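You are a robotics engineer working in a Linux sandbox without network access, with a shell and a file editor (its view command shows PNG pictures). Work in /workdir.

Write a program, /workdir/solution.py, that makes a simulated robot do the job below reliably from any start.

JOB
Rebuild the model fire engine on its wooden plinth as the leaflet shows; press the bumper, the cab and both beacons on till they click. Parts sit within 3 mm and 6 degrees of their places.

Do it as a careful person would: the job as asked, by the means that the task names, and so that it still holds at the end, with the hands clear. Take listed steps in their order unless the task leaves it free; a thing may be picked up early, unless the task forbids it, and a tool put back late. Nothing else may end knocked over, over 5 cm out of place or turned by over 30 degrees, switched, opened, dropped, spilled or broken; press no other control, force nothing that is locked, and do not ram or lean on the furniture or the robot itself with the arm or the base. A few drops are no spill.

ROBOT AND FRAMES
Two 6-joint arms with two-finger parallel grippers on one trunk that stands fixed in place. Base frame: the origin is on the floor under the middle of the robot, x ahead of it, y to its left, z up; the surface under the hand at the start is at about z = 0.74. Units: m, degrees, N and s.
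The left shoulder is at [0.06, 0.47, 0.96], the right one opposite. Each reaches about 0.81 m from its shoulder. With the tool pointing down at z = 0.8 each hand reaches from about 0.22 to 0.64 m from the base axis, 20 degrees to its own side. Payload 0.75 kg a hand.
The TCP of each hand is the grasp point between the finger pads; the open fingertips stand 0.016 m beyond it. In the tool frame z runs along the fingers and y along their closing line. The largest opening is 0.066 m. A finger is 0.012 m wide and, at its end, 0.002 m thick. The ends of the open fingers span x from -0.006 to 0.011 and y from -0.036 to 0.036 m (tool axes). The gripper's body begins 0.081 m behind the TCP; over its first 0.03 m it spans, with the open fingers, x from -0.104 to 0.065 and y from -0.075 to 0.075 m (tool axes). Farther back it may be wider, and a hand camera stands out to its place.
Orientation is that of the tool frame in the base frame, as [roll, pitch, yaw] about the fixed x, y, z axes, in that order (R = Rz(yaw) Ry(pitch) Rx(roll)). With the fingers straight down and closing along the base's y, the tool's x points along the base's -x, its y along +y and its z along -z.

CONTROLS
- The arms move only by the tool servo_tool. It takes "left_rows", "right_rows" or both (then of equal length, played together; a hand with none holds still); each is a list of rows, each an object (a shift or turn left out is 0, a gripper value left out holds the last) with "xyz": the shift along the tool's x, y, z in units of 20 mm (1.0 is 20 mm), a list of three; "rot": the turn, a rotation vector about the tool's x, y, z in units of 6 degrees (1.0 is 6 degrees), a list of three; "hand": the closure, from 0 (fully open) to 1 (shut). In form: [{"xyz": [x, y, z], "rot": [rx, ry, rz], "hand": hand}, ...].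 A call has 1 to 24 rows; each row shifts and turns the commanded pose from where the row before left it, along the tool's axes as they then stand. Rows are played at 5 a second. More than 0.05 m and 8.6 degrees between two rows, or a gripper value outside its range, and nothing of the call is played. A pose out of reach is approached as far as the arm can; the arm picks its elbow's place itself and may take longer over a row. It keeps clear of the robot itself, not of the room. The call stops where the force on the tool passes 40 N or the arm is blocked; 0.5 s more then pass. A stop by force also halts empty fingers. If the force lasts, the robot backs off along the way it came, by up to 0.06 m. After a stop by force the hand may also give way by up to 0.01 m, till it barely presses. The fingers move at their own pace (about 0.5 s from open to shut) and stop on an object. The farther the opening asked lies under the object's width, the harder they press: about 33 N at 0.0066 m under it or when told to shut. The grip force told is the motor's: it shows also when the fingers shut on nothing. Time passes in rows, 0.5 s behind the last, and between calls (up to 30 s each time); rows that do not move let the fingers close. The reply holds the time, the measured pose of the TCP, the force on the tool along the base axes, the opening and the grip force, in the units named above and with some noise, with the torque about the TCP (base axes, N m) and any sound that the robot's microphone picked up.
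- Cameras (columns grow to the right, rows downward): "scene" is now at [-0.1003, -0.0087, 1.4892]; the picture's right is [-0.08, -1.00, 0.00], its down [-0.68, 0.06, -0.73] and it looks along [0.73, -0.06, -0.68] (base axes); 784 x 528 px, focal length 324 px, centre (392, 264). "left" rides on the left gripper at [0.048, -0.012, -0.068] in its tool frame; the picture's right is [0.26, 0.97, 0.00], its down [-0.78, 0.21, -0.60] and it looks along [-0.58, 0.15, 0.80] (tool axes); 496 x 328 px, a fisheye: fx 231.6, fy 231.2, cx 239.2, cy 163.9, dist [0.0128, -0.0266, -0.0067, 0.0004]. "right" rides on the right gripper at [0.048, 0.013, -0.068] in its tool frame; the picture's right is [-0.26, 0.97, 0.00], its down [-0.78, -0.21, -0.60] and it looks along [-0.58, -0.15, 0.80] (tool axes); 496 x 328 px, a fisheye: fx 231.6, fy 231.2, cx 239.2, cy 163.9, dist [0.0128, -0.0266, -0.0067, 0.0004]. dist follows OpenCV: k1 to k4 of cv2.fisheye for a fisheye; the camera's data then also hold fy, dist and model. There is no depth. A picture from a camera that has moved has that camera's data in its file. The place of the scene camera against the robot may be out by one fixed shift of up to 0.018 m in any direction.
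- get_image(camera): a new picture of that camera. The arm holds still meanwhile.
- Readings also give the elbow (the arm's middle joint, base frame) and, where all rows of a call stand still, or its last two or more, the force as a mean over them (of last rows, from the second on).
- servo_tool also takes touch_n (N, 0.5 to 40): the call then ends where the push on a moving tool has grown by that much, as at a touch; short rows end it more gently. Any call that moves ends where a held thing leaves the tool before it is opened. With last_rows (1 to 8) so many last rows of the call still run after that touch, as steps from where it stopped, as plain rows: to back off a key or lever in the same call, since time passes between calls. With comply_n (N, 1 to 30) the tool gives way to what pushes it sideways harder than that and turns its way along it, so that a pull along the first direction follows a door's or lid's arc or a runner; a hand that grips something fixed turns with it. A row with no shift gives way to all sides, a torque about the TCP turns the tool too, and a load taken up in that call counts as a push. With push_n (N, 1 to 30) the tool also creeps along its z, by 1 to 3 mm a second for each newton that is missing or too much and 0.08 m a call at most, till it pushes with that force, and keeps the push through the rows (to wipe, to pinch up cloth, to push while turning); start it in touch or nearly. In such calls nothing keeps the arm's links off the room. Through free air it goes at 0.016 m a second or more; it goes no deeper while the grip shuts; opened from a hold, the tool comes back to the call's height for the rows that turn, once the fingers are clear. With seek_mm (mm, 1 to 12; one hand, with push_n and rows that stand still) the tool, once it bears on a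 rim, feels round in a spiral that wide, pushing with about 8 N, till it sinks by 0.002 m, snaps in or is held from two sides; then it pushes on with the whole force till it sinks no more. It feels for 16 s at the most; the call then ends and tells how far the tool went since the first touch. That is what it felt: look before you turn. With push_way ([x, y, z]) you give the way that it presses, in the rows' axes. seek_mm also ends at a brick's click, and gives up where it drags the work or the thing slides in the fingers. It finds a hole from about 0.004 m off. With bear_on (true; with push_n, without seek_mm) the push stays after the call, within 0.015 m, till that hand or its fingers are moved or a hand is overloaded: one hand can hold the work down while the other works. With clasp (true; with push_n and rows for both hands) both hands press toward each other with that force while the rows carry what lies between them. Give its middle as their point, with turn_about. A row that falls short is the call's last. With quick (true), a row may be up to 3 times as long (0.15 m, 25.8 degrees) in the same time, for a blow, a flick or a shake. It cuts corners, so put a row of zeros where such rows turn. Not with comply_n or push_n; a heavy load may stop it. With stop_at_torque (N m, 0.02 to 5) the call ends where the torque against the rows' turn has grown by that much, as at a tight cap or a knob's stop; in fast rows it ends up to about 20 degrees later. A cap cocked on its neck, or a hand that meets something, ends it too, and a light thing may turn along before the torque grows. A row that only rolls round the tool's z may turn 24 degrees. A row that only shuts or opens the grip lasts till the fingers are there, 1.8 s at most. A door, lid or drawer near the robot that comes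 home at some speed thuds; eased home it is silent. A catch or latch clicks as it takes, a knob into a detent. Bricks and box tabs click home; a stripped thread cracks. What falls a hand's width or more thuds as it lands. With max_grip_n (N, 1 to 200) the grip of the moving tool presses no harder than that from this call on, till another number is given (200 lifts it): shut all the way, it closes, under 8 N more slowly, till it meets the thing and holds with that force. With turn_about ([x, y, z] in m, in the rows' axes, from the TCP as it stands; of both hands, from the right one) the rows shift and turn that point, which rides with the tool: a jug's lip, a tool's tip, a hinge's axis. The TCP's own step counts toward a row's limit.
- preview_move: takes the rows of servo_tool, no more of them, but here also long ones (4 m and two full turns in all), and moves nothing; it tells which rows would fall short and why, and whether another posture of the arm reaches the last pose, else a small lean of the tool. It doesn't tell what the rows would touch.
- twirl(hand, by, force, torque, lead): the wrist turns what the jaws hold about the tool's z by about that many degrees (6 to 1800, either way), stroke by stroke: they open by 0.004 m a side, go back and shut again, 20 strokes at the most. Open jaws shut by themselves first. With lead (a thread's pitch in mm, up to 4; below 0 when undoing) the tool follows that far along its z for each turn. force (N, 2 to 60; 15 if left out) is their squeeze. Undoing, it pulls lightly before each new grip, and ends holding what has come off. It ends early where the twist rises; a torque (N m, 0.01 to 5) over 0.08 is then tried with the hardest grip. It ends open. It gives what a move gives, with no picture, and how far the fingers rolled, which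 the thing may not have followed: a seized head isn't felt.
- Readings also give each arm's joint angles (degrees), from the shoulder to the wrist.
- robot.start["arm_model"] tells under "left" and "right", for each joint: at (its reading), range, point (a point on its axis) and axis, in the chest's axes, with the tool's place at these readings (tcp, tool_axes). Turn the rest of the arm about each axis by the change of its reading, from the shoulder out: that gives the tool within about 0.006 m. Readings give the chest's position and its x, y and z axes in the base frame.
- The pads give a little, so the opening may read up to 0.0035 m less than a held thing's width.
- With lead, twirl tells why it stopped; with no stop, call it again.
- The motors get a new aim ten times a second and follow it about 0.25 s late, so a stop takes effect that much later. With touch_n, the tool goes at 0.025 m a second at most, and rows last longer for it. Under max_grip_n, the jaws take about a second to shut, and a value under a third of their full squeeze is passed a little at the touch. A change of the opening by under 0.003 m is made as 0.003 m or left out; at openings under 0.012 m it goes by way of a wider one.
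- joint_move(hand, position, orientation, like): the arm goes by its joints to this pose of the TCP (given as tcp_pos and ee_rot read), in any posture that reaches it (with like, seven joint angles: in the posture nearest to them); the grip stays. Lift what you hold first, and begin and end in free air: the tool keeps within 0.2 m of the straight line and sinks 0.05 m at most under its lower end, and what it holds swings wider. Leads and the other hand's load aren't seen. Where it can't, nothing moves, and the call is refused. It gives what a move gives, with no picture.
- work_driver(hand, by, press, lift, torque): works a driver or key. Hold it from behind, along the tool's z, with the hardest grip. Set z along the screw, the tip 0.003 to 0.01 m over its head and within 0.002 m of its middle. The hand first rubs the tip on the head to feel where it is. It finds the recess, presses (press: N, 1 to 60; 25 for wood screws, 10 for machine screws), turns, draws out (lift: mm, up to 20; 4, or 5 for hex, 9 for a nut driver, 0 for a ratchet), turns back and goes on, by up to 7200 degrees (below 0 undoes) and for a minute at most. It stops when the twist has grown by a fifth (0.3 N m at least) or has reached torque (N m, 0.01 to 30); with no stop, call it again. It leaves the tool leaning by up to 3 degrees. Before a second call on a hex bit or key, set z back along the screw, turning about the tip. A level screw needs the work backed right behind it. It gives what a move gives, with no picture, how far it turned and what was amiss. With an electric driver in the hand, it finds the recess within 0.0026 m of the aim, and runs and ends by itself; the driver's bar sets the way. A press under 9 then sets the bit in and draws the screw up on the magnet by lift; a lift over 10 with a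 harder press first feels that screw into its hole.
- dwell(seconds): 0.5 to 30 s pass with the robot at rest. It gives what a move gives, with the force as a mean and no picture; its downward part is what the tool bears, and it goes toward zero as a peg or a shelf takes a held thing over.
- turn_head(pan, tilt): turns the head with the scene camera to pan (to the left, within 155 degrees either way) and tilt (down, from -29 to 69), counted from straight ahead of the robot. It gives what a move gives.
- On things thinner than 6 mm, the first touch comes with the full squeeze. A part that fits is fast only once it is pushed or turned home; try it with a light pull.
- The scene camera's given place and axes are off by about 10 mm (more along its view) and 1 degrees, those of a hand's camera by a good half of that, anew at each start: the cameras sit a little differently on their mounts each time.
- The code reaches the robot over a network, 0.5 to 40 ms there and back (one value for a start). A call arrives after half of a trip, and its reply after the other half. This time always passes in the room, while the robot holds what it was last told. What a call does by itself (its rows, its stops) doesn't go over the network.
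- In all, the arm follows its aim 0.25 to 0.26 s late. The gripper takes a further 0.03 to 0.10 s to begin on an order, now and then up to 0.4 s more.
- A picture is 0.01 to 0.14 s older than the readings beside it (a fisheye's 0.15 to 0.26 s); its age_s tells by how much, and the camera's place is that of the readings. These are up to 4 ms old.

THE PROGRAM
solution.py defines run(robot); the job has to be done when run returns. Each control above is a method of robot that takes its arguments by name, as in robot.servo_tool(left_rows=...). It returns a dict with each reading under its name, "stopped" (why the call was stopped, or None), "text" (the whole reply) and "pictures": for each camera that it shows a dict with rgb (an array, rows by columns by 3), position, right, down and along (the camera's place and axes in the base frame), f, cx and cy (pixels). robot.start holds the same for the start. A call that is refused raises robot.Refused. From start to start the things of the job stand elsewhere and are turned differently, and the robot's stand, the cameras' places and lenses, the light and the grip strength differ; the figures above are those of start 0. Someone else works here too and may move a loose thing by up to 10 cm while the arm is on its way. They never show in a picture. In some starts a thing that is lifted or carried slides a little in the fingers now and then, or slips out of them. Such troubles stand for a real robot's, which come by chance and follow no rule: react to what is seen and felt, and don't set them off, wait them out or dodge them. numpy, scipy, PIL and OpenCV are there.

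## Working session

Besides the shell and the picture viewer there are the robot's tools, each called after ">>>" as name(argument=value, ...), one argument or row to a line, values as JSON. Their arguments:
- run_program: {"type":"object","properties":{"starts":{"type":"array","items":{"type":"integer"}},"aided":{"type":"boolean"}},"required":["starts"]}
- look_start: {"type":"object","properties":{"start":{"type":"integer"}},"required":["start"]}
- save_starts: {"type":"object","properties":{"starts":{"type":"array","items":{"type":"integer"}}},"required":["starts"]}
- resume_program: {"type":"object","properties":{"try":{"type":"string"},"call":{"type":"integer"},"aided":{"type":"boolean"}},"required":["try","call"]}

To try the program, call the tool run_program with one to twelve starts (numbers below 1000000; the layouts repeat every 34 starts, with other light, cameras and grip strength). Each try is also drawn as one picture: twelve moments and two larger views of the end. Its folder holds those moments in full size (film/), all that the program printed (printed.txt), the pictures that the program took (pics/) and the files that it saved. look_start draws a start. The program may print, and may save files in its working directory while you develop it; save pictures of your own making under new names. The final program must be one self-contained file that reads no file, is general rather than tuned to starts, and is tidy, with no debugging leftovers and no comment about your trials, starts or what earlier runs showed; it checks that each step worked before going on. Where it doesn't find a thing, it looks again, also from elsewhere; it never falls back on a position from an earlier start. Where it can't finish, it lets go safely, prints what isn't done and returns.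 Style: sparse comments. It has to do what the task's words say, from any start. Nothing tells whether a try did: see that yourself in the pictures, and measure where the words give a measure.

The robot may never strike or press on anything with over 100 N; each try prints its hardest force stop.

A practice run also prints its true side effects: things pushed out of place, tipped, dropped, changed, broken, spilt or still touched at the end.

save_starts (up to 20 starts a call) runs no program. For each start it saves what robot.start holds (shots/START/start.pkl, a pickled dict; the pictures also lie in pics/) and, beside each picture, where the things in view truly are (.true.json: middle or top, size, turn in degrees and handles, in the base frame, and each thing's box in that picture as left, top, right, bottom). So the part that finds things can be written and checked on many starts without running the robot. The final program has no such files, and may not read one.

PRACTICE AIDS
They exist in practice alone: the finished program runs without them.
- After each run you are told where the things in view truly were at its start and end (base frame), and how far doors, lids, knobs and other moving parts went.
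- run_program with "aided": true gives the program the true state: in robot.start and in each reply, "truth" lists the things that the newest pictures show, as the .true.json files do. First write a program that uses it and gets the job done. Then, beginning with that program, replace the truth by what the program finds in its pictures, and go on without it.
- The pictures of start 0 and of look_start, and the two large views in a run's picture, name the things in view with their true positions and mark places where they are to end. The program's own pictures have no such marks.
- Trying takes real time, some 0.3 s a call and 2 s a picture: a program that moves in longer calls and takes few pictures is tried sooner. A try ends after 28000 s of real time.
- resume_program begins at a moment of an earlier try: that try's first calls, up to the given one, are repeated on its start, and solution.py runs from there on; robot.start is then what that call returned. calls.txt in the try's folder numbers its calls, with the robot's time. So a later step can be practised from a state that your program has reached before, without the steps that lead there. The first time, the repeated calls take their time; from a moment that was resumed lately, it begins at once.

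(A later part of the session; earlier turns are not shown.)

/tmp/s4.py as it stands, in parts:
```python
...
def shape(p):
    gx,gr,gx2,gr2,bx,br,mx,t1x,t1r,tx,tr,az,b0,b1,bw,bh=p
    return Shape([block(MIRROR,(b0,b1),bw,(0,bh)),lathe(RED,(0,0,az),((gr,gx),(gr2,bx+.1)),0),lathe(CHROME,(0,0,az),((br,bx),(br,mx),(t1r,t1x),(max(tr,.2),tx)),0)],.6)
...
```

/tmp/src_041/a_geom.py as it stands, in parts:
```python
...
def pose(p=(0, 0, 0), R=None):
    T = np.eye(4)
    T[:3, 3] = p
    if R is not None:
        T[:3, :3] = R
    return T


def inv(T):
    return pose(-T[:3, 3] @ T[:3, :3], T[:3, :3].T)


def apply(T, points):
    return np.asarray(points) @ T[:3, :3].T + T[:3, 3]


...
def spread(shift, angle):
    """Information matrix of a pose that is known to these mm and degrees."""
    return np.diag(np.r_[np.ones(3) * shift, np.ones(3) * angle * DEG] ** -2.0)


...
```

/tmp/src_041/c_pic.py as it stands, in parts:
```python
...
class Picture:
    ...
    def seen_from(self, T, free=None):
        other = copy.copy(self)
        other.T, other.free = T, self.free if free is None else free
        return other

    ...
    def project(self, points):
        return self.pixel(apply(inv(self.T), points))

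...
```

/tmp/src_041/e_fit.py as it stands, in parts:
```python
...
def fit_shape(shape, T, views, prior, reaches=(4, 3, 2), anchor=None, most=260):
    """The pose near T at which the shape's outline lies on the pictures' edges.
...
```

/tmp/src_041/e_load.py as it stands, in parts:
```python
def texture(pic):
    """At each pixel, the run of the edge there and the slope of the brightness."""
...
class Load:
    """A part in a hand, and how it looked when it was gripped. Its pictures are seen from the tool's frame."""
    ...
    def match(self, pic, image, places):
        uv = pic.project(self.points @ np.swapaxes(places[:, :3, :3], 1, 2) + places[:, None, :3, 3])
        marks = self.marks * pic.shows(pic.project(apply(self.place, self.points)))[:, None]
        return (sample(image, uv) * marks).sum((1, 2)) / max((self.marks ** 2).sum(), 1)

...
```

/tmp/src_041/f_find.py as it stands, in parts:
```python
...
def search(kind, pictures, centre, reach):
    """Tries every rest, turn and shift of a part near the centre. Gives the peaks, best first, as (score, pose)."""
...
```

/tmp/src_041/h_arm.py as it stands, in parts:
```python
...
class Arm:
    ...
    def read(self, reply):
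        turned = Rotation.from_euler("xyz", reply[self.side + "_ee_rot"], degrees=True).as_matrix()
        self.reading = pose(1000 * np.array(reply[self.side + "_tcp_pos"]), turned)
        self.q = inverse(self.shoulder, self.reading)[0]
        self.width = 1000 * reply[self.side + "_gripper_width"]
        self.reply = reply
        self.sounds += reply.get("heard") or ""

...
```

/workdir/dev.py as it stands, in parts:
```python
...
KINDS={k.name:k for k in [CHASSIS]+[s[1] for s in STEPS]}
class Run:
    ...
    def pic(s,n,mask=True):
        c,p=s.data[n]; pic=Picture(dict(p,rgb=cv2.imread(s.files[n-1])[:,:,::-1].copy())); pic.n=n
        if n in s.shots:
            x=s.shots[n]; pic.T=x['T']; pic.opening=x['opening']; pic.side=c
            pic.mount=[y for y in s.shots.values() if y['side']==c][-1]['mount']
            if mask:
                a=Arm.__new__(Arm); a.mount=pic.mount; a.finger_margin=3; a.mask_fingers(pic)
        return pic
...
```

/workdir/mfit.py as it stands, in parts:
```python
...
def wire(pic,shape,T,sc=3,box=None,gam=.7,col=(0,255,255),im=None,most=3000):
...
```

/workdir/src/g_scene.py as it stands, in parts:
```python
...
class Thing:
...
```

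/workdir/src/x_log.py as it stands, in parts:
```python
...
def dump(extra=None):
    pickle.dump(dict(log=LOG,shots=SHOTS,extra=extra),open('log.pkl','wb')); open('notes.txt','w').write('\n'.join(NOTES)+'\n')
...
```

```bash
cd /workdir && sed -n 277,330p runs/043_start208/notes.txt | cut -c1-210; echo ...; sed -n 440,468p runs/043_start208/notes.txt | cut -c1-210
```

```text
[685] PLAN bell left cost 4.5 width 10.6 opening 32.0 [121.39 223.31   8.36] -> [107.45 122.31  41.92] True [ 0.43  0.25 -0.87]
[689]    locate 115 -0.02 -0.01 0.01 -0.00 0.00 -0.05 share 0.70 TRUTH [-0.7 -0.9 -0.1] yaw 4 tilt 0/0
[689]    locate 115 -0.08 0.03 0.00 0.00 -0.00 -0.01 share 0.65 TRUTH [-0.6 -0.9 -0.1] yaw 10 tilt 0/0
[689]    likeness 1.44 False
[698]    settle True 7 [ 1.1  -1.86  9.17] -> [-0.47 -0.46 -0.96] [-0.3   0.09 -0.05] trim [-0.04 -0.12  0.16 -0.01 -0.17 -0.04]
[700]    locate 116 0.02 0.06 0.00 0.00 -0.00 -0.03 share 0.69 TRUTH [-0.7 -1.  -0.1] yaw 4 tilt 0/0
[712]    gripped 9.700000000000001 22.7
[714]    held 117 0.10 0.01 0.06 0.00 -0.01 -0.00 0.22
[715]    astray -0.15 0.01 0.33 0.11 -0.03 -0.21 [-0.14  0.01  0.33]
[718]    follow 0 match 0.73/0.73 share 0.25/0.25
[718]    in hand 118 0.03 -0.00 0.01 -0.01 -0.02 -0.00 width 9.7 TRUTH [1.1 0.1 0.4] yaw 11 tilt 4/0
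[718]    watch chassis 0.29 0.20 0.00 0.00 -0.00 -0.08 0.63
[718]    watch carrier -0.00 -0.00 0.00 0.00 -0.00 -0.00 0.39
[724]    follow 0 match 0.72/0.72 share 0.26/0.26
[724]    in hand 119 0.02 0.00 0.00 0.00 -0.00 0.00 width 9.7 TRUTH [ 1.  -0.6  1.1] yaw 11 tilt 4/0
[724]    watch chassis 0.25 0.26 0.00 0.01 -0.00 0.04 0.64
[724]    watch carrier 0.00 -0.01 0.00 0.00 -0.00 -0.00 0.11
[725]    down 8.4 [ 0.14 -0.66  9.76] [-0.09 -0.07 -0.19] [-0.9, 1.8, 4.6]
[726]    down 8.4 [ 0.37 -0.51  6.34] [ 0.05  0.07 -0.18] [-13.3, 15.0, 2.4]
[727]    down 8.4 [-0.04 -0.18  6.35] [ 0.13  0.09 -0.23] [16.2, -19.0, -6.0]
[728]    down 8.4 [0.19 0.06 6.75] [ 0.24  0.01 -0.28] [14.3, -16.5, -6.4]
[729]    down 8.4 [ 0.37 -0.49  9.27] [ 0.1  -0.13 -0.29] [9.3, -10.5, -6.4]
[730]    down 6.9 [ 0.37 -0.52  9.37] [-0.22 -0.2   0.21] [-8.6, 10.8, 3.8]
[731]    down 5.4 [ 0.68 -0.59  5.97] [-0.06 -0.17 -0.08] [-12.1, 14.7, 3.2]
[732]    down 6.9 [ 0.34 -0.53  6.06] [ 0.19 -0.11 -0.13] [16.1, -17.9, -7.0]
[733]    down 6.9 [-0.85  0.95  6.46] [ 0.41  0.05 -0.17] [14.9, -18.3, -5.7]
[734]    down 6.9 [-0.5   1.14  7.67] [ 0.35 -0.07 -0.12] [-10.8, 12.8, 1.4]
[735]    down 6.9 [-0.15  0.74  8.08] [ 0.29 -0.18 -0.07] [-10.3, 12.6, 3.1]
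[736]    down 6.9 [-0.15  0.26  6.38] [ 0.38 -0.17 -0.12] [-11.8, 13.7, 4.0]
[737]    down 5.4 [ 0.6  -2.05  8.16] [-0.26 -0.11 -0.39] [-5.1, 6.2, -2.9]
[738]    down 6.9 [ 1.38 -1.64  9.05] [-0.26 -0.11 -0.3 ] [8.7, -10.3, -3.7]
[739]    down 6.9 [-0.17 -0.03  6.54] [-0.2   0.11  0.26] [12.5, -15.4, -4.1]
[740]    down 5.4 [ 0.49 -0.77  6.02] [-0.23  0.21  0.25] [-14.3, 16.3, 4.1]
[741]    down 6.9 [ 0.17 -0.3   6.25] [ 0.33  0.03 -0.13] [16.3, -19.3, -5.3]
[742]    down 5.4 [-0.46  0.26  6.25] [ 0.14  0.09 -0.03] [15.8, -20.1, -4.0]
[743]    down 3.9 [-0.26  0.16  6.07] [-0.32 -0.14  0.18] [11.5, -15.0, 2.6]
[744]    down 2.4 [-0.27  0.18  6.07] [-0.24 -0.11  0.13] [1.2, -2.9, 5.7]
[745]    down 0.9 [0.38 0.11 6.01] [-0.17 -0.41 -0.16] [3.3, -6.1, 9.8]
[746]    down -0.6 [0.52 0.03 5.92] [-0.15 -0.51 -0.16] [3.6, -6.7, 10.8]
[753]    settle False 6 [ 0.66 -0.03 -4.27] -> [-1.24  0.59 -3.17] [-0.14  0.23  0.32] trim [-0.15  0.25 -0.18  0.03  0.25  0.1 ]
[755]    follow 0 match 0.71/0.71 share 0.23/0.23
[755]    in hand 120 0.02 -0.00 0.00 -0.00 -0.01 -0.00 width 9.7 TRUTH [0.8 0.1 0.7] yaw 11 tilt 3/0
[755]    watch chassis 0.22 -0.05 0.00 0.01 0.00 0.06 0.65
[755]    watch carrier 0.03 -0.01 0.00 0.00 0.00 -0.01 0.39
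[756]    down 8.4 [-0.06 -0.52  8.37] [ 0.11  0.19 -0.22] [-10.3, 11.5, 2.8]
[757]    down 8.4 [ 0.08 -0.5   8.28] [ 0.06  0.07 -0.07] [-9.7, 10.8, 2.7]
[758]    down 6.9 [-0.66  0.08  6.29] [-0.28  0.09  0.44] [16.0, -19.4, -4.7]
[759]    down 6.9 [-0.09 -0.25  6.6 ] [-0.18  0.01 -0.01] [2.3, -5.3, 2.6]
[760]    down 5.4 [-0.32 -0.47  6.29] [-0.21  0.1  -0.01] [-7.9, 9.7, 2.4]
[761]    down 3.9 [-0.4  -0.31  6.1 ] [-0.02  0.05 -0.11] [-3.8, 6.0, 3.8]
[762]    down 2.4 [-0.16 -0.39  6.11] [-0.15 -0.09  0.19] [-1.1, 0.4, 7.0]
[763]    down 0.9 [ 1.12 -0.93  5.94] [-0.33 -0.45  0.05] [0.2, -3.7, 8.7]
[764]    down 6.9 [-0.45  0.17  7.69] [ 0.22  0.11 -0.06] [-9.7, 11.5, 0.0]
[765]    down 6.9 [ 0.45 -1.1   6.1 ] [-0.   -0.05 -0.11] [-6.8, 6.8, 5.5]
...
[894]    in hand 125 0.03 0.00 0.01 0.01 -0.01 0.00 width 9.7 TRUTH [ 0.6 -0.2  2. ] yaw 11 tilt 2/0
[894]    watch chassis 0.06 -0.03 0.00 0.01 -0.00 0.00 0.68
[894]    watch carrier -0.00 -0.01 0.00 0.00 -0.00 -0.00 0.26
[895]    down 8.4 [ 0.24 -1.15 10.56] [-0.45 -0.12  0.03] [-9.7, 10.1, 1.6]
[896]    down 8.4 [ 0.35 -1.13  9.02] [-0.16  0.17  0.42] [-13.7, 16.0, 2.1]
[897]    down 8.4 [-0.18 -0.21  7.55] [ 0.02  0.1  -0.16] [16.2, -20.4, -5.4]
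[898]    down 6.9 [ 1.08 -1.75  8.35] [-0.12 -0.03  0.03] [-13.5, 16.5, 1.5]
[899]    down 6.9 [-0.68  0.18  6.46] [-0.29  0.02  0.35] [16.2, -20.0, -5.7]
[900]    down 6.9 [ 0.46 -0.97  9.08] [-0.11 -0.14 -0.36] [-12.7, 13.7, 1.7]
[901]    down 5.4 [-1.23  0.3   4.75] [-0.08  0.18  0.01] [1.7, -2.7, 4.4]
[902]    down 3.9 [ 0.66 -0.47  4.96] [-0.31  0.02  0.05] [-8.9, 8.1, 2.7]
[903]    down 2.4 [ 1.02 -0.05  4.91] [-0.2  -0.37  0.16] [15.7, -19.4, -3.5]
[904]    down 0.9 [ 1.15 -0.08  4.85] [-0.16 -0.58 -0.33] [9.0, -10.1, 2.8]
[905]    down -0.6 [ 1.74 -0.7   4.7 ] [-0.21 -0.37 -0.04] [-12.6, 14.5, 7.5]
[913]    follow 0 match 0.67/0.67 share 0.33/0.33
[913]    in hand 126 0.03 0.01 0.01 0.00 -0.01 0.00 width 9.7 TRUTH [ 0.8 -0.4  2.1] yaw 11 tilt 3/0
[913]    watch chassis 0.02 -0.07 0.00 0.00 -0.00 0.01 0.66
[913]    watch carrier -0.02 -0.05 -0.00 0.00 -0.00 -0.02 0.25
[914]    down 8.4 [-0.17 -0.64  9.78] [ 0.09 -0.17 -0.26] [-6.9, 6.0, 3.3]
[915]    down 8.4 [ 0.57 -0.52  7.37] [ 0.15 -0.05 -0.21] [-12.8, 14.4, 2.8]
[916]    down 8.4 [ 0.16 -0.23  7.84] [ 0.18  0.17 -0.17] [15.2, -18.5, -5.1]
[917]    down 6.9 [-0.87  0.25  4.45] [ 0.01  0.22 -0.05] [13.9, -18.5, -4.8]
[918]    down 5.4 [-0.37  0.33  4.85] [-0.08  0.2  -0.  ] [-4.7, 6.1, -2.6]
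[919]    down 3.9 [-0.04 -0.01  4.85] [-0.16  0.18 -0.05] [-11.9, 15.3, 2.0]
[920]    down 2.4 [ 0.18 -0.42  4.18] [ 0.19 -0.14  0.1 ] [-15.1, 18.0, 4.0]
[921]    down 0.9 [ 0.6  -0.45  3.78] [ 0.11 -0.17  0.06] [-4.7, 2.8, 7.1]
[922]    down -0.6 [ 0.58 -0.31  3.68] [ 0.19 -0.14  0.11] [-2.2, 1.3, 8.3]
[923]    down -2.1 [ 0.81 -0.44  3.02] [ 0.07 -0.39 -0.08] [2.7, -6.3, 11.3]
[933]    SITS bell 127 -0.03 0.01 0.70 -0.02 -0.02 -0.00 lead -0.00 there -0.83
```

```bash
cd /workdir && cat src/x_log.py | cut -c1-220 | sed -n 1,126p; cat v3.py
```

```text
import pickle, time, traceback
np.set_printoptions(suppress=True, linewidth=220, precision=2)
LOG=[]; NOTES=[]
def fmt(x): return ' '.join('%.2f'%v for v in np.r_[x[:3],x[3:]/DEG])
def note(*a): NOTES.append('[%d] '%len(LOG)+' '.join(str(x) for x in a).replace('np.float64','').replace('array',''))
class Spy:
    def __init__(s,robot):
        s.robot=robot; s.start=robot.start; s.Refused=robot.Refused; s.truth={}; s.n=0; s.see(robot.start); s.cpu=0
    def see(s,r):
        for t in r.get('truth') or []:
            k=t['name']
            if 'beacon' in k:
                ks=[n for n in s.truth if 'beacon' in n]
                d=[np.linalg.norm(np.array(s.truth[n]['centre'])-t['centre']) for n in ks]
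                k=ks[int(np.argmin(d))] if ks and (min(d)<.005 or len(ks)==2) else 'amber beacon %d'%len(ks)
            s.truth[k]=t
    def __getattr__(s,name):
        def call(**kw):
            r=getattr(s.robot,name)(**kw); s.see(r); d=dict(r)
            if r.get('pictures'):
                d['pictures']={}
                for c,p in r['pictures'].items(): s.n+=1; d['pictures'][c]={k:v for k,v in p.items() if k!='rgb'}; d['pictures'][c]['n']=s.n
            LOG.append((name,kw,d))
            odd=[l for l in r.get('text','').split('\n') if l and not l.startswith(('time','left','right','chest','head','stops so','stopped in'))]
            if name!='get_image' and (odd or r.get('stopped')): note('   >>',name,str(r.get('stopped'))[:110],odd)
            return r
        return call
NAMES={'bumper':'front bumper','headlight panel':'headlight panel','siren':'siren','bell':'brass bell','interior':'cab interior','cab':'fire engine cab','left beacon':'amber beacon 0','right beacon':'amber beacon 1','cra
SHOTS=[]
_look=Arm.look
def look(self):
    g=self.cal.camera(self.q); p=_look(self); p.n=self.robot.n
    if not p.sure or np.abs(offset(p.T,g)[:3]).max()>1.5: note('   look',self.side,p.n,p.sure,fmt(offset(p.T,g)))
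    SHOTS.append(dict(n=p.n,side=self.side,T=p.T,mount=self.mount,opening=p.opening,call=len(LOG),things=[(t.kind.name,t.T) for t in self.scene.things if t.kind],load=(self.load.thing.kind.name,self.load.place) if self.l
    return p
Arm.look=look
_settle=Arm.settle
def settle(self,goal,point=PAD,**k):
    n=len(LOG); m=self.miss(goal,point); r=_settle(self,goal,point,**k)
    if not r or len(LOG)-n>5: note('   settle',r,len(LOG)-n,m,'->',self.miss(goal,point),offset(self.tool,goal)[3:]/DEG,'trim',self.trim/DEG)
    return r
Arm.settle=settle
def dump(extra=None):
    pickle.dump(dict(log=LOG,shots=SHOTS,extra=extra),open('log.pkl','wb')); open('notes.txt','w').write('\n'.join(NOTES)+'\n')
B=[]
def truth_pose(t):
    return B[0].W@pose([*np.array(t['centre'][:2])*1000,t['foot_top_z'][0]*1000],rz(t['yaw']*DEG))
def versus(thing):
    """the truth of this thing against the estimate: centre shift, yaw, true tilt"""
    b=B[0]
    if getattr(b,'W',None) is None: return ''
    name=NAMES[next(n for n,k,*_ in STEPS+[('chassis',CHASSIS)] if k is thing.kind)].rstrip(' 01')
    ts=[t for k,t in b.robot.truth.items() if k.startswith(name)]
    if not ts: return 'no truth'
    d,t=min(((apply(b.W,np.array(t['centre'])*1000)-thing.centre,t) for t in ts),key=lambda p:np.linalg.norm(p[0]))
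    return 'TRUTH %s yaw %.0f tilt %s/%.0f'%(d.round(1),rotvec(truth_pose(t)[:3,:3]@thing.T[:3,:3].T)[2]/DEG,t.get('tilt',0),np.arccos(min(1,thing.T[2,2]))/DEG)
_find=Bench.find
def find(self,kinds,*a,**k):
    t0=time.process_time(); was=list(self.scene.things); _find(self,kinds,*a,**k); tr=self.robot.truth; r=[t for t in self.scene.things if t not in was]
    if len(r)>10 and tr:
        ok=[x for x in r if x.kind.name!='beacon' and NAMES[next(n for n,k,*_ in STEPS if k is x.kind)] in tr]
        A=np.array([tr[NAMES[next(n for n,k,*_ in STEPS if k is x.kind)]]['centre'] for x in ok])*1000; Q=np.array([x.centre for x in ok]); keep=np.ones(len(A),bool)
        for lim in (20,5,2.5,0):
            a=A[keep]-A[keep].mean(0); b=Q[keep]-Q[keep].mean(0)
            th=np.arctan2((a[:,0]*b[:,1]-a[:,1]*b[:,0]).sum(),(a[:,:2]*b[:,:2]).sum()); self.W=pose(Q[keep].mean(0)-rz(th)@A[keep].mean(0),rz(th))
            e=np.linalg.norm(apply(self.W,A)-Q,axis=1); keep=e<max(lim,np.median(e)*2)
    for x in r:
        if len(r)<=10 or x.merit<1.2 or x.lead<.15 or tr and x in ok and e[ok.index(x)]>2.5: note('   found',x.kind.name,x.centre.round(),'%.2f %.2f'%(x.merit,x.lead),versus(x))
    note('   find took %.0f s'%(time.process_time()-t0))
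Bench.find=find
_in_hand=Builder.in_hand
def in_hand(self,arm,pic,*a):
    P=arm.load.place; _in_hand(self,arm,pic,*a); note('   in hand',pic.n,fmt(offset(arm.load.place,P)),'width %.1f'%arm.width,versus(arm.load.thing))
Builder.in_hand=in_hand
_locate=Builder.locate
def locate(self,thing,pic,*a,**k):
    P=thing.T; r=_locate(self,thing,pic,*a,**k); note('   locate',pic.n,fmt(offset(thing.T,P)),'share %.2f'%r,versus(thing)); return r
Builder.locate=locate
_inspect=Builder.inspect
def inspect(self,thing,*a,**k):
    ok=_inspect(self,thing,*a,**k); note('   RESULT',thing.kind.name,self.robot.n,ok,versus(thing)); return ok
Builder.inspect=inspect
_init=Builder.__init__
def init(self,robot): _init(self,robot); B.append(self)
Builder.__init__=init
CKPT={}; ALLKINDS={k.name:k for k in [CHASSIS]+[s[1] for s in STEPS]}
def checkpoint(b,tag):
    ts=b.scene.things
    CKPT[len(LOG)]=copy.deepcopy(dict(tag=tag,arms=[{k:(vars(v) if k=='cal' else v) for k,v in vars(a).items() if k not in('robot','scene','load')} for a in b.arms],
        loads=[a.load and dict(vars(a.load),thing=ts.index(a.load.thing)) for a in b.arms],
        things=[(t.kind and t.kind.name,t.T) for t in ts],fallen=[t.fallen for t in ts],built={n:ts.index(t) for n,t in b.built.items()},clues=b.clues,
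        midline=b.scene.midline,W=getattr(b,'W',None),truth=b.robot.truth))
    note('CKPT',tag)
def restore(b,c):
    for a,d in zip(b.arms,c['arms']):
        vars(a.cal).update(d.pop('cal')); vars(a).update(d)
    fixed=[b.scene.board.shape,EASEL,WALL,FOOT]
    ts=b.scene.things=[Thing(ALLKINDS[k].shape,T,ALLKINDS[k]) if k else Thing(fixed[i],T) for i,(k,T) in enumerate(c['things'])]
    b.scene.board,b.easel,b.scene.midline,b.W,b.robot.truth=ts[0],ts[1],c['midline'],c['W'],c['truth']
    for t,f in zip(ts,c.get('fallen',[])): t.fallen=f
    b.built={n:ts[i] for n,i in c['built'].items()}; b.clues=c.get('clues',[])
    for a,l in zip(b.arms,c['loads']):
        if l: a.load=Load.__new__(Load); vars(a.load).update(l,thing=ts[l['thing']])
_transfer=Builder.transfer
def transfer(self,step,*a): checkpoint(self,step[0]); return _transfer(self,step,*a)
Builder.transfer=transfer
_press_home=Builder.press_home
def press_home(self,thing): checkpoint(self,'press '+thing.kind.name); return _press_home(self,thing)
Builder.press_home=press_home
RESUME=None; EXPERIMENT=None
_run=run
def run(robot):
    spy=Spy(robot)
    try:
        if RESUME:
            start,cs=pickle.load(open('/workdir/runs/%s/ckpt.pkl'%RESUME[0],'rb')); spy.start=start; b=Builder(spy); restore(b,cs[RESUME[1]]); LOG.extend([('old',{},{})]*RESUME[1])
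            (EXPERIMENT or Builder.build)(b)
        else: _run(spy)
    except Exception: note(traceback.format_exc()); print(traceback.format_exc()[-600:])
    finally:
        b=B[0]; import resource; note('cpu %.0f rss %.0f'%(time.process_time(),resource.getrusage(0).ru_maxrss/1024))
        print('built',len(b.built)-1,'calls',len(LOG),'pictures',spy.n,'troubles',[n.split('TROUBLE')[1] for n in NOTES if 'TROUBLE' in n])
        dump(dict(W=getattr(b,'W',None),built={n:t.T for n,t in b.built.items()},easel=b.easel.T))
        pickle.dump((spy.start,CKPT),open('ckpt.pkl','wb'))
# crops with overlays round one kind: v3.py kind run:n ...
from dev import *
ims=[]; runs={}; kind=sys.argv[1]; sc=int(os.environ.get('SC',3)); S=int(os.environ.get('S',500))
for a in sys.argv[2:]:
    d,n=a.split(':')[:2]; d=d.replace('_','_start'); r=runs[d]=runs.get(d) or Run(d); n=int(n)
    im=r.show(n,sc,only=() if a.count(':')>1 else (kind,)); x=r.shots[n]; pic=r.pic(n)
    T=pic.T@inv(pic.mount)@x['load'][1] if x['load'] and x['load'][0]==kind else [T for k,T in x['things'] if k==kind][0]
    u,v=(pic.project(apply(T,KINDS[kind].shape.middle))*sc).astype(int)
    im=np.pad(im,((S,S),(S,S),(0,0))); ims.append(im[v+S//2:v+S//2+S,u+S//2:u+S//2+S])
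ims+=[0*ims[0]]*(-len(ims)%3)
cv2.imwrite('v/a.png',np.vstack([np.hstack(ims[i:i+3]) for i in range(0,len(ims),3)])[:,:,::-1])
```

```bash
cd /workdir && SC=5 S=520 ./py v3.py bell 043_208:116 043_208:117 043_208:117:x 043_208:119 043_208:119:x 043_208:126:x
```

```text
(no output)
```

View /workdir/v/a.png

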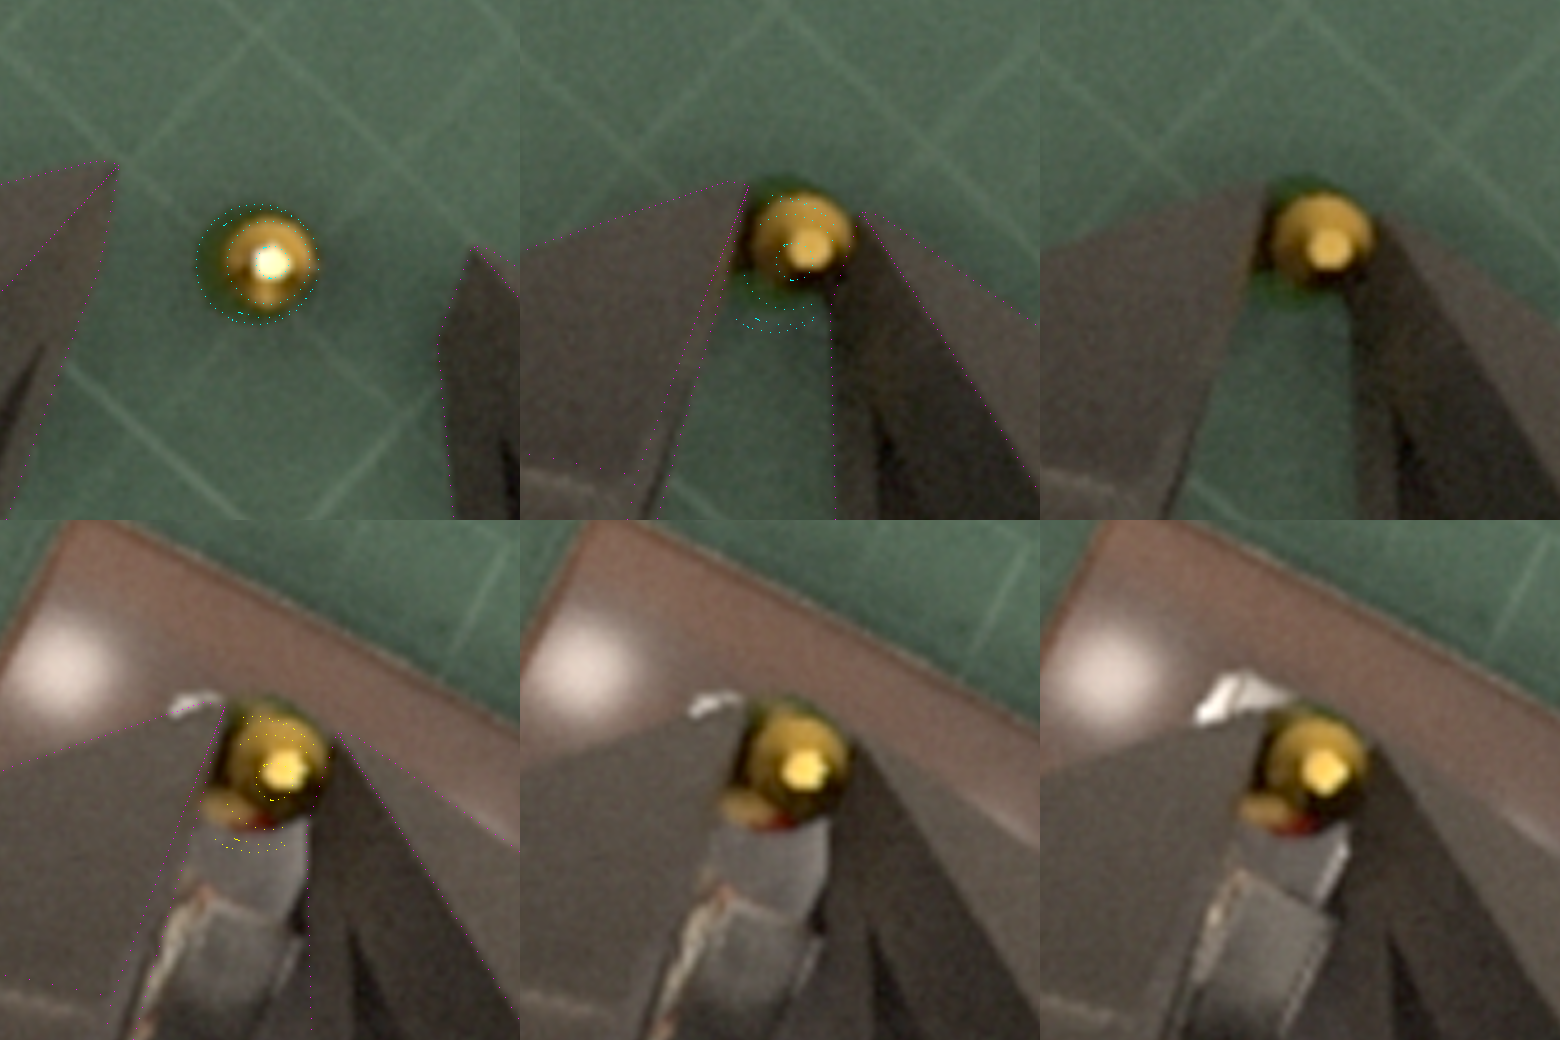

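```bash
cd /workdir && cat > /tmp/b2.py <<'EOF'
from dev import *
import re
kind=sys.argv[1]; K=KINDS[kind]
cases=[]
for f in sorted(glob.glob('runs/04[0-3]*/notes.txt')+glob.glob('runs/039*/notes.txt')):
    txt=open(f).read()
    for blk in re.split(r'(?=\[\d+\] PLAN )',txt):
        m=re.match(r'\[\d+\] PLAN (?:left |right )?%s (left|right) cost.* True \[(.*)\]'%kind,blk)
        h=re.search(r'held (\d+) (.*) (\S+)\n',blk)
        if m and h: cases.append((f.split('/')[1],int(h[1]),float(h[3]),blk.count(' down '),'TROUBLE' in blk))
out=[]
for d,n,share,downs,tr in cases:
    r=Run(d)
    if n+1 not in r.shots or not r.shots[n+1]['load']: continue
    p0,p1=r.pic(n-1),r.pic(n)
    tool=p1.T@inv(p1.mount)
    T0=min((T for k,T in r.shots[n]['things'] if k==kind),key=lambda T:np.linalg.norm(T[:3,3]-tool[:3,3]))
    out.append(dict(d=d,n=n,share=share,downs=downs,tr=tr,p0=p0,p1=p1,T0=T0,tool=tool,place=r.shots[n+1]['load'][1],mount=p1.mount))
pickle.dump(out,open('/tmp/%s_cases.pkl'%kind,'wb')); print(len(out))
EOF
./py /tmp/b2.py bell; ls -la /tmp/bell_cases.pkl; grep -n "def red_match" -A22 src/f_find.py; grep -n "def climb" -A16 src/f_find.py
```

```text
32
-rw-r--r-- 1 agent agent 282500367 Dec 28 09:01 /tmp/bell_cases.pkl
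153:def red_match(shape, T, pictures):
154-    """How well the shape's red falls where the pictures are red."""
155-    rows = []
156-    for pic in pictures:
157-        points, paints, _ = shape.aspect(T, pic.T[:3, 3], 400)
158-        uv = pic.project(apply(T, points))
159-        r, g, _ = sample(pic.smooth, uv).T
160-        weight = pic.shows(uv) * sharpness(pic, apply(T, shape.middle))
161-        rows.append(np.c_[paints == RED, np.maximum(r - 1.2 * g, 0) / (r + g + 20), weight + 1e-9])
162-    rows = np.vstack(rows)
163-    cov = np.cov(rows[:, :2].T, aweights=rows[:, 2]) + np.diag([0.005, 0.0003])
164-    return cov[0, 1] / np.sqrt(cov[0, 0] * cov[1, 1])
165-
166-
167-def climb(shape, T, pictures):
168-    """Shifts and turns a lying shape to where its colours suit best."""
169-    for step in (4, 2, 1) if shape.radius > 25 else (1,):
170-        moves = step * np.vstack([np.zeros(6), *(s * np.diag([1, 1, 0, 0, 0, 1 / shape.radius])[[0, 1, 5]] for s in (1, -1))])
171-        for _ in range(6):
172-            tries = [nudge(T @ pose(shape.middle), move) @ pose(-shape.middle) for move in moves]
173-            best = colour_score(shape, tries, pictures)[0].argmax()
174-            T = tries[best]
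175-            if best == 0:
167:def climb(shape, T, pictures):
168-    """Shifts and turns a lying shape to where its colours suit best."""
169-    for step in (4, 2, 1) if shape.radius > 25 else (1,):
170-        moves = step * np.vstack([np.zeros(6), *(s * np.diag([1, 1, 0, 0, 0, 1 / shape.radius])[[0, 1, 5]] for s in (1, -1))])
171-        for _ in range(6):
172-            tries = [nudge(T @ pose(shape.middle), move) @ pose(-shape.middle) for move in moves]
173-            best = colour_score(shape, tries, pictures)[0].argmax()
174-            T = tries[best]
175-            if best == 0:
176-                break
177-    return T
```

```bash
cd /workdir && cat > /tmp/b3.py <<'EOF'
from dev import *
from mfit import wire
kind=sys.argv[1]; K=KINDS[kind]
C=pickle.load(open('/tmp/%s_cases.pkl'%kind,'rb'))
ims=[]
for c in C:
    p0,p1=c['p0'],c['p1']; tool0=p0.T@inv(c['mount']); tool=c['tool']
    th=Thing(K.shape,c['T0'],K)
    L=Load(th,inv(tool0)@c['T0'],10,p0.seen_from(c['mount']))
    view=p1.seen_from(c['mount']); image=texture(view)
    grid=np.array(list(itertools.product(np.arange(-4,4.1,.25),repeat=2)))
    start=tool@c['place']
    places=np.array([inv(tool)@pose([*g,0])@start for g in grid])
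    L.place=c['place']
    m=L.match(view,image,places); k=m.argmax()
    T1=tool@places[k]
    sh=fit_shape(K.shape,T1,[(p1,np.eye(4),[])],spread(.1,.1),(2,))[2]
    d=tool[:3,:3].T@(T1-start)[:3,3]
    print(c['d'],c['n'],'share %.2f -> %.2f match %.2f -> %.2f'%(c['share'],sh,m[len(m)//2],m[k]),'shift',d.round(1),'downs',c['downs'],c['tr'] or '')
    sc=4; S=260
    im=cv2.resize((255*np.clip(p1.rgb/255*1.15,0,1)**.7).astype(np.uint8),None,fx=sc,fy=sc,interpolation=cv2.INTER_CUBIC)
    u,v=(p1.project(apply(T1,K.shape.middle))*sc).astype(int)
    a=wire(p1,K.shape,start,sc,im=im.copy(),col=(0,255,255)); b=wire(p1,K.shape,T1,sc,im=im.copy(),col=(255,0,255))
    if np.linalg.norm(d)>.7: ims+=[x[v-S//2:v+S//2,u-S//2:u+S//2] for x in (a,b)]
ims=ims[:24]; ims+=[0*ims[0]]*(-len(ims)%6)
cv2.imwrite('v/a.png',np.vstack([np.hstack(ims[i:i+6]) for i in range(0,len(ims),6)])[:,:,::-1])
EOF
./py /tmp/b3.py bell
```

```text
039_start151 68 share 0.21 -> 0.41 match 0.14 -> 0.28 shift [-2.7  2.1  0.8] downs 10 
039_start179 59 share 0.59 -> 0.67 match 0.37 -> 0.45 shift [0.4 0.  0.3] downs 13 
039_start181 67 share 0.53 -> 0.53 match 0.41 -> 0.41 shift [0.2 0.1 0.1] downs 60 
039_start182 56 share 0.64 -> 0.40 match 0.25 -> 0.28 shift [ 0.1  0.8 -0. ] downs 8 
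039_start183 66 share 0.24 -> 0.31 match 0.13 -> 0.28 shift [-3.   2.8  0.8] downs 16 
039_start184 64 share 0.25 -> 0.30 match 0.27 -> 0.36 shift [-0.7 -1.1 -0.2] downs 26 
040_start153 58 share 0.79 -> 0.78 match 0.31 -> 0.31 shift [-0.2  0.1  0.1] downs 16 
040_start155 103 share 0.22 -> 0.44 match 0.11 -> 0.45 shift [1.7 0.1 0.5] downs 292 True
040_start155 124 share 0.67 -> 0.64 match 0.51 -> 0.51 shift [-0.1 -0.2 -0. ] downs 40 
040_start156 58 share 0.52 -> 0.46 match 0.18 -> 0.19 shift [ 0.7  0.2 -0.2] downs 22 
040_start157 60 share 0.68 -> 0.68 match 0.29 -> 0.30 shift [-0.1  0.3  0. ] downs 14 
040_start160 60 share 0.60 -> 0.61 match 0.31 -> 0.31 shift [-0.  0. -0.] downs 13 
040_start162 57 share 0.63 -> 0.84 match 0.29 -> 0.30 shift [-0.5  0.1  0.1] downs 8 
041_start163 126 share 0.43 -> 0.49 match 0.40 -> 0.45 shift [0.1 0.5 0. ] downs 23 
041_start164 141 share 0.28 -> 0.26 match 0.16 -> 0.27 shift [-0.6 -2.5  0.8] downs 17 
041_start165 100 share 0.69 -> 0.65 match 0.46 -> 0.46 shift [-0.2  0.1 -0.1] downs 17 
041_start166 111 share 0.23 -> 0.36 match 0.13 -> 0.25 shift [-3.1  2.7  0.8] downs 12 
041_start168 80 share 0.41 -> 0.36 match 0.45 -> 0.50 shift [ 0.7 -0.   0.3] downs 21 
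042_start200 59 share 0.43 -> 0.47 match 0.46 -> 0.49 shift [-0.3  0.2 -0.1] downs 33 
042_start202 69 share 0.35 -> 0.34 match 0.35 -> 0.36 shift [ 0.3 -0.   0.1] downs 12 True
042_start202 81 share 0.52 -> 0.40 match 0.46 -> 0.47 shift [ 0.1 -0.2  0.1] downs 18 
042_start203 73 share 0.54 -> 0.35 match 0.34 -> 0.36 shift [ 0.5 -0.1  0.1] downs 22 
042_start204 63 share 0.46 -> 0.53 match 0.19 -> 0.40 shift [-0.5  1.1 -0.1] downs 30 
042_start205 86 share 0.23 -> 0.41 match 0.10 -> 0.47 shift [1.1 0.6 0.9] downs 37 
043_start206 61 share 0.62 -> 0.69 match 0.41 -> 0.42 shift [ 0.2 -0.1  0.1] downs 9 
043_start207 86 share 0.50 -> 0.63 match 0.24 -> 0.26 shift [-0.8  0.1  0.2] downs 20 
043_start208 88 share 0.34 -> 0.62 match 0.46 -> 0.55 shift [ 0.5 -0.2  0.3] downs 0 True
043_start208 117 share 0.22 -> 0.44 match 0.04 -> 0.36 shift [1.5 0.4 0.9] downs 143 True
043_start209 108 share 0.29 -> 0.20 match 0.01 -> 0.02 shift [ 0.5 -3.  -0. ] downs 20 True
043_start209 143 share 0.30 -> 0.15 match 0.02 -> 0.05 shift [ 0.7 -4.2 -0.2] downs 41 True
043_start209 188 share 0.00 -> 0.00 match 0.00 -> 0.00 shift [-4.5 -2.9 -1.9] downs 21 
043_start211 62 share 0.58 -> 0.61 match 0.25 -> 0.27 shift [ 0.1  0.2 -0. ] downs 15 
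```

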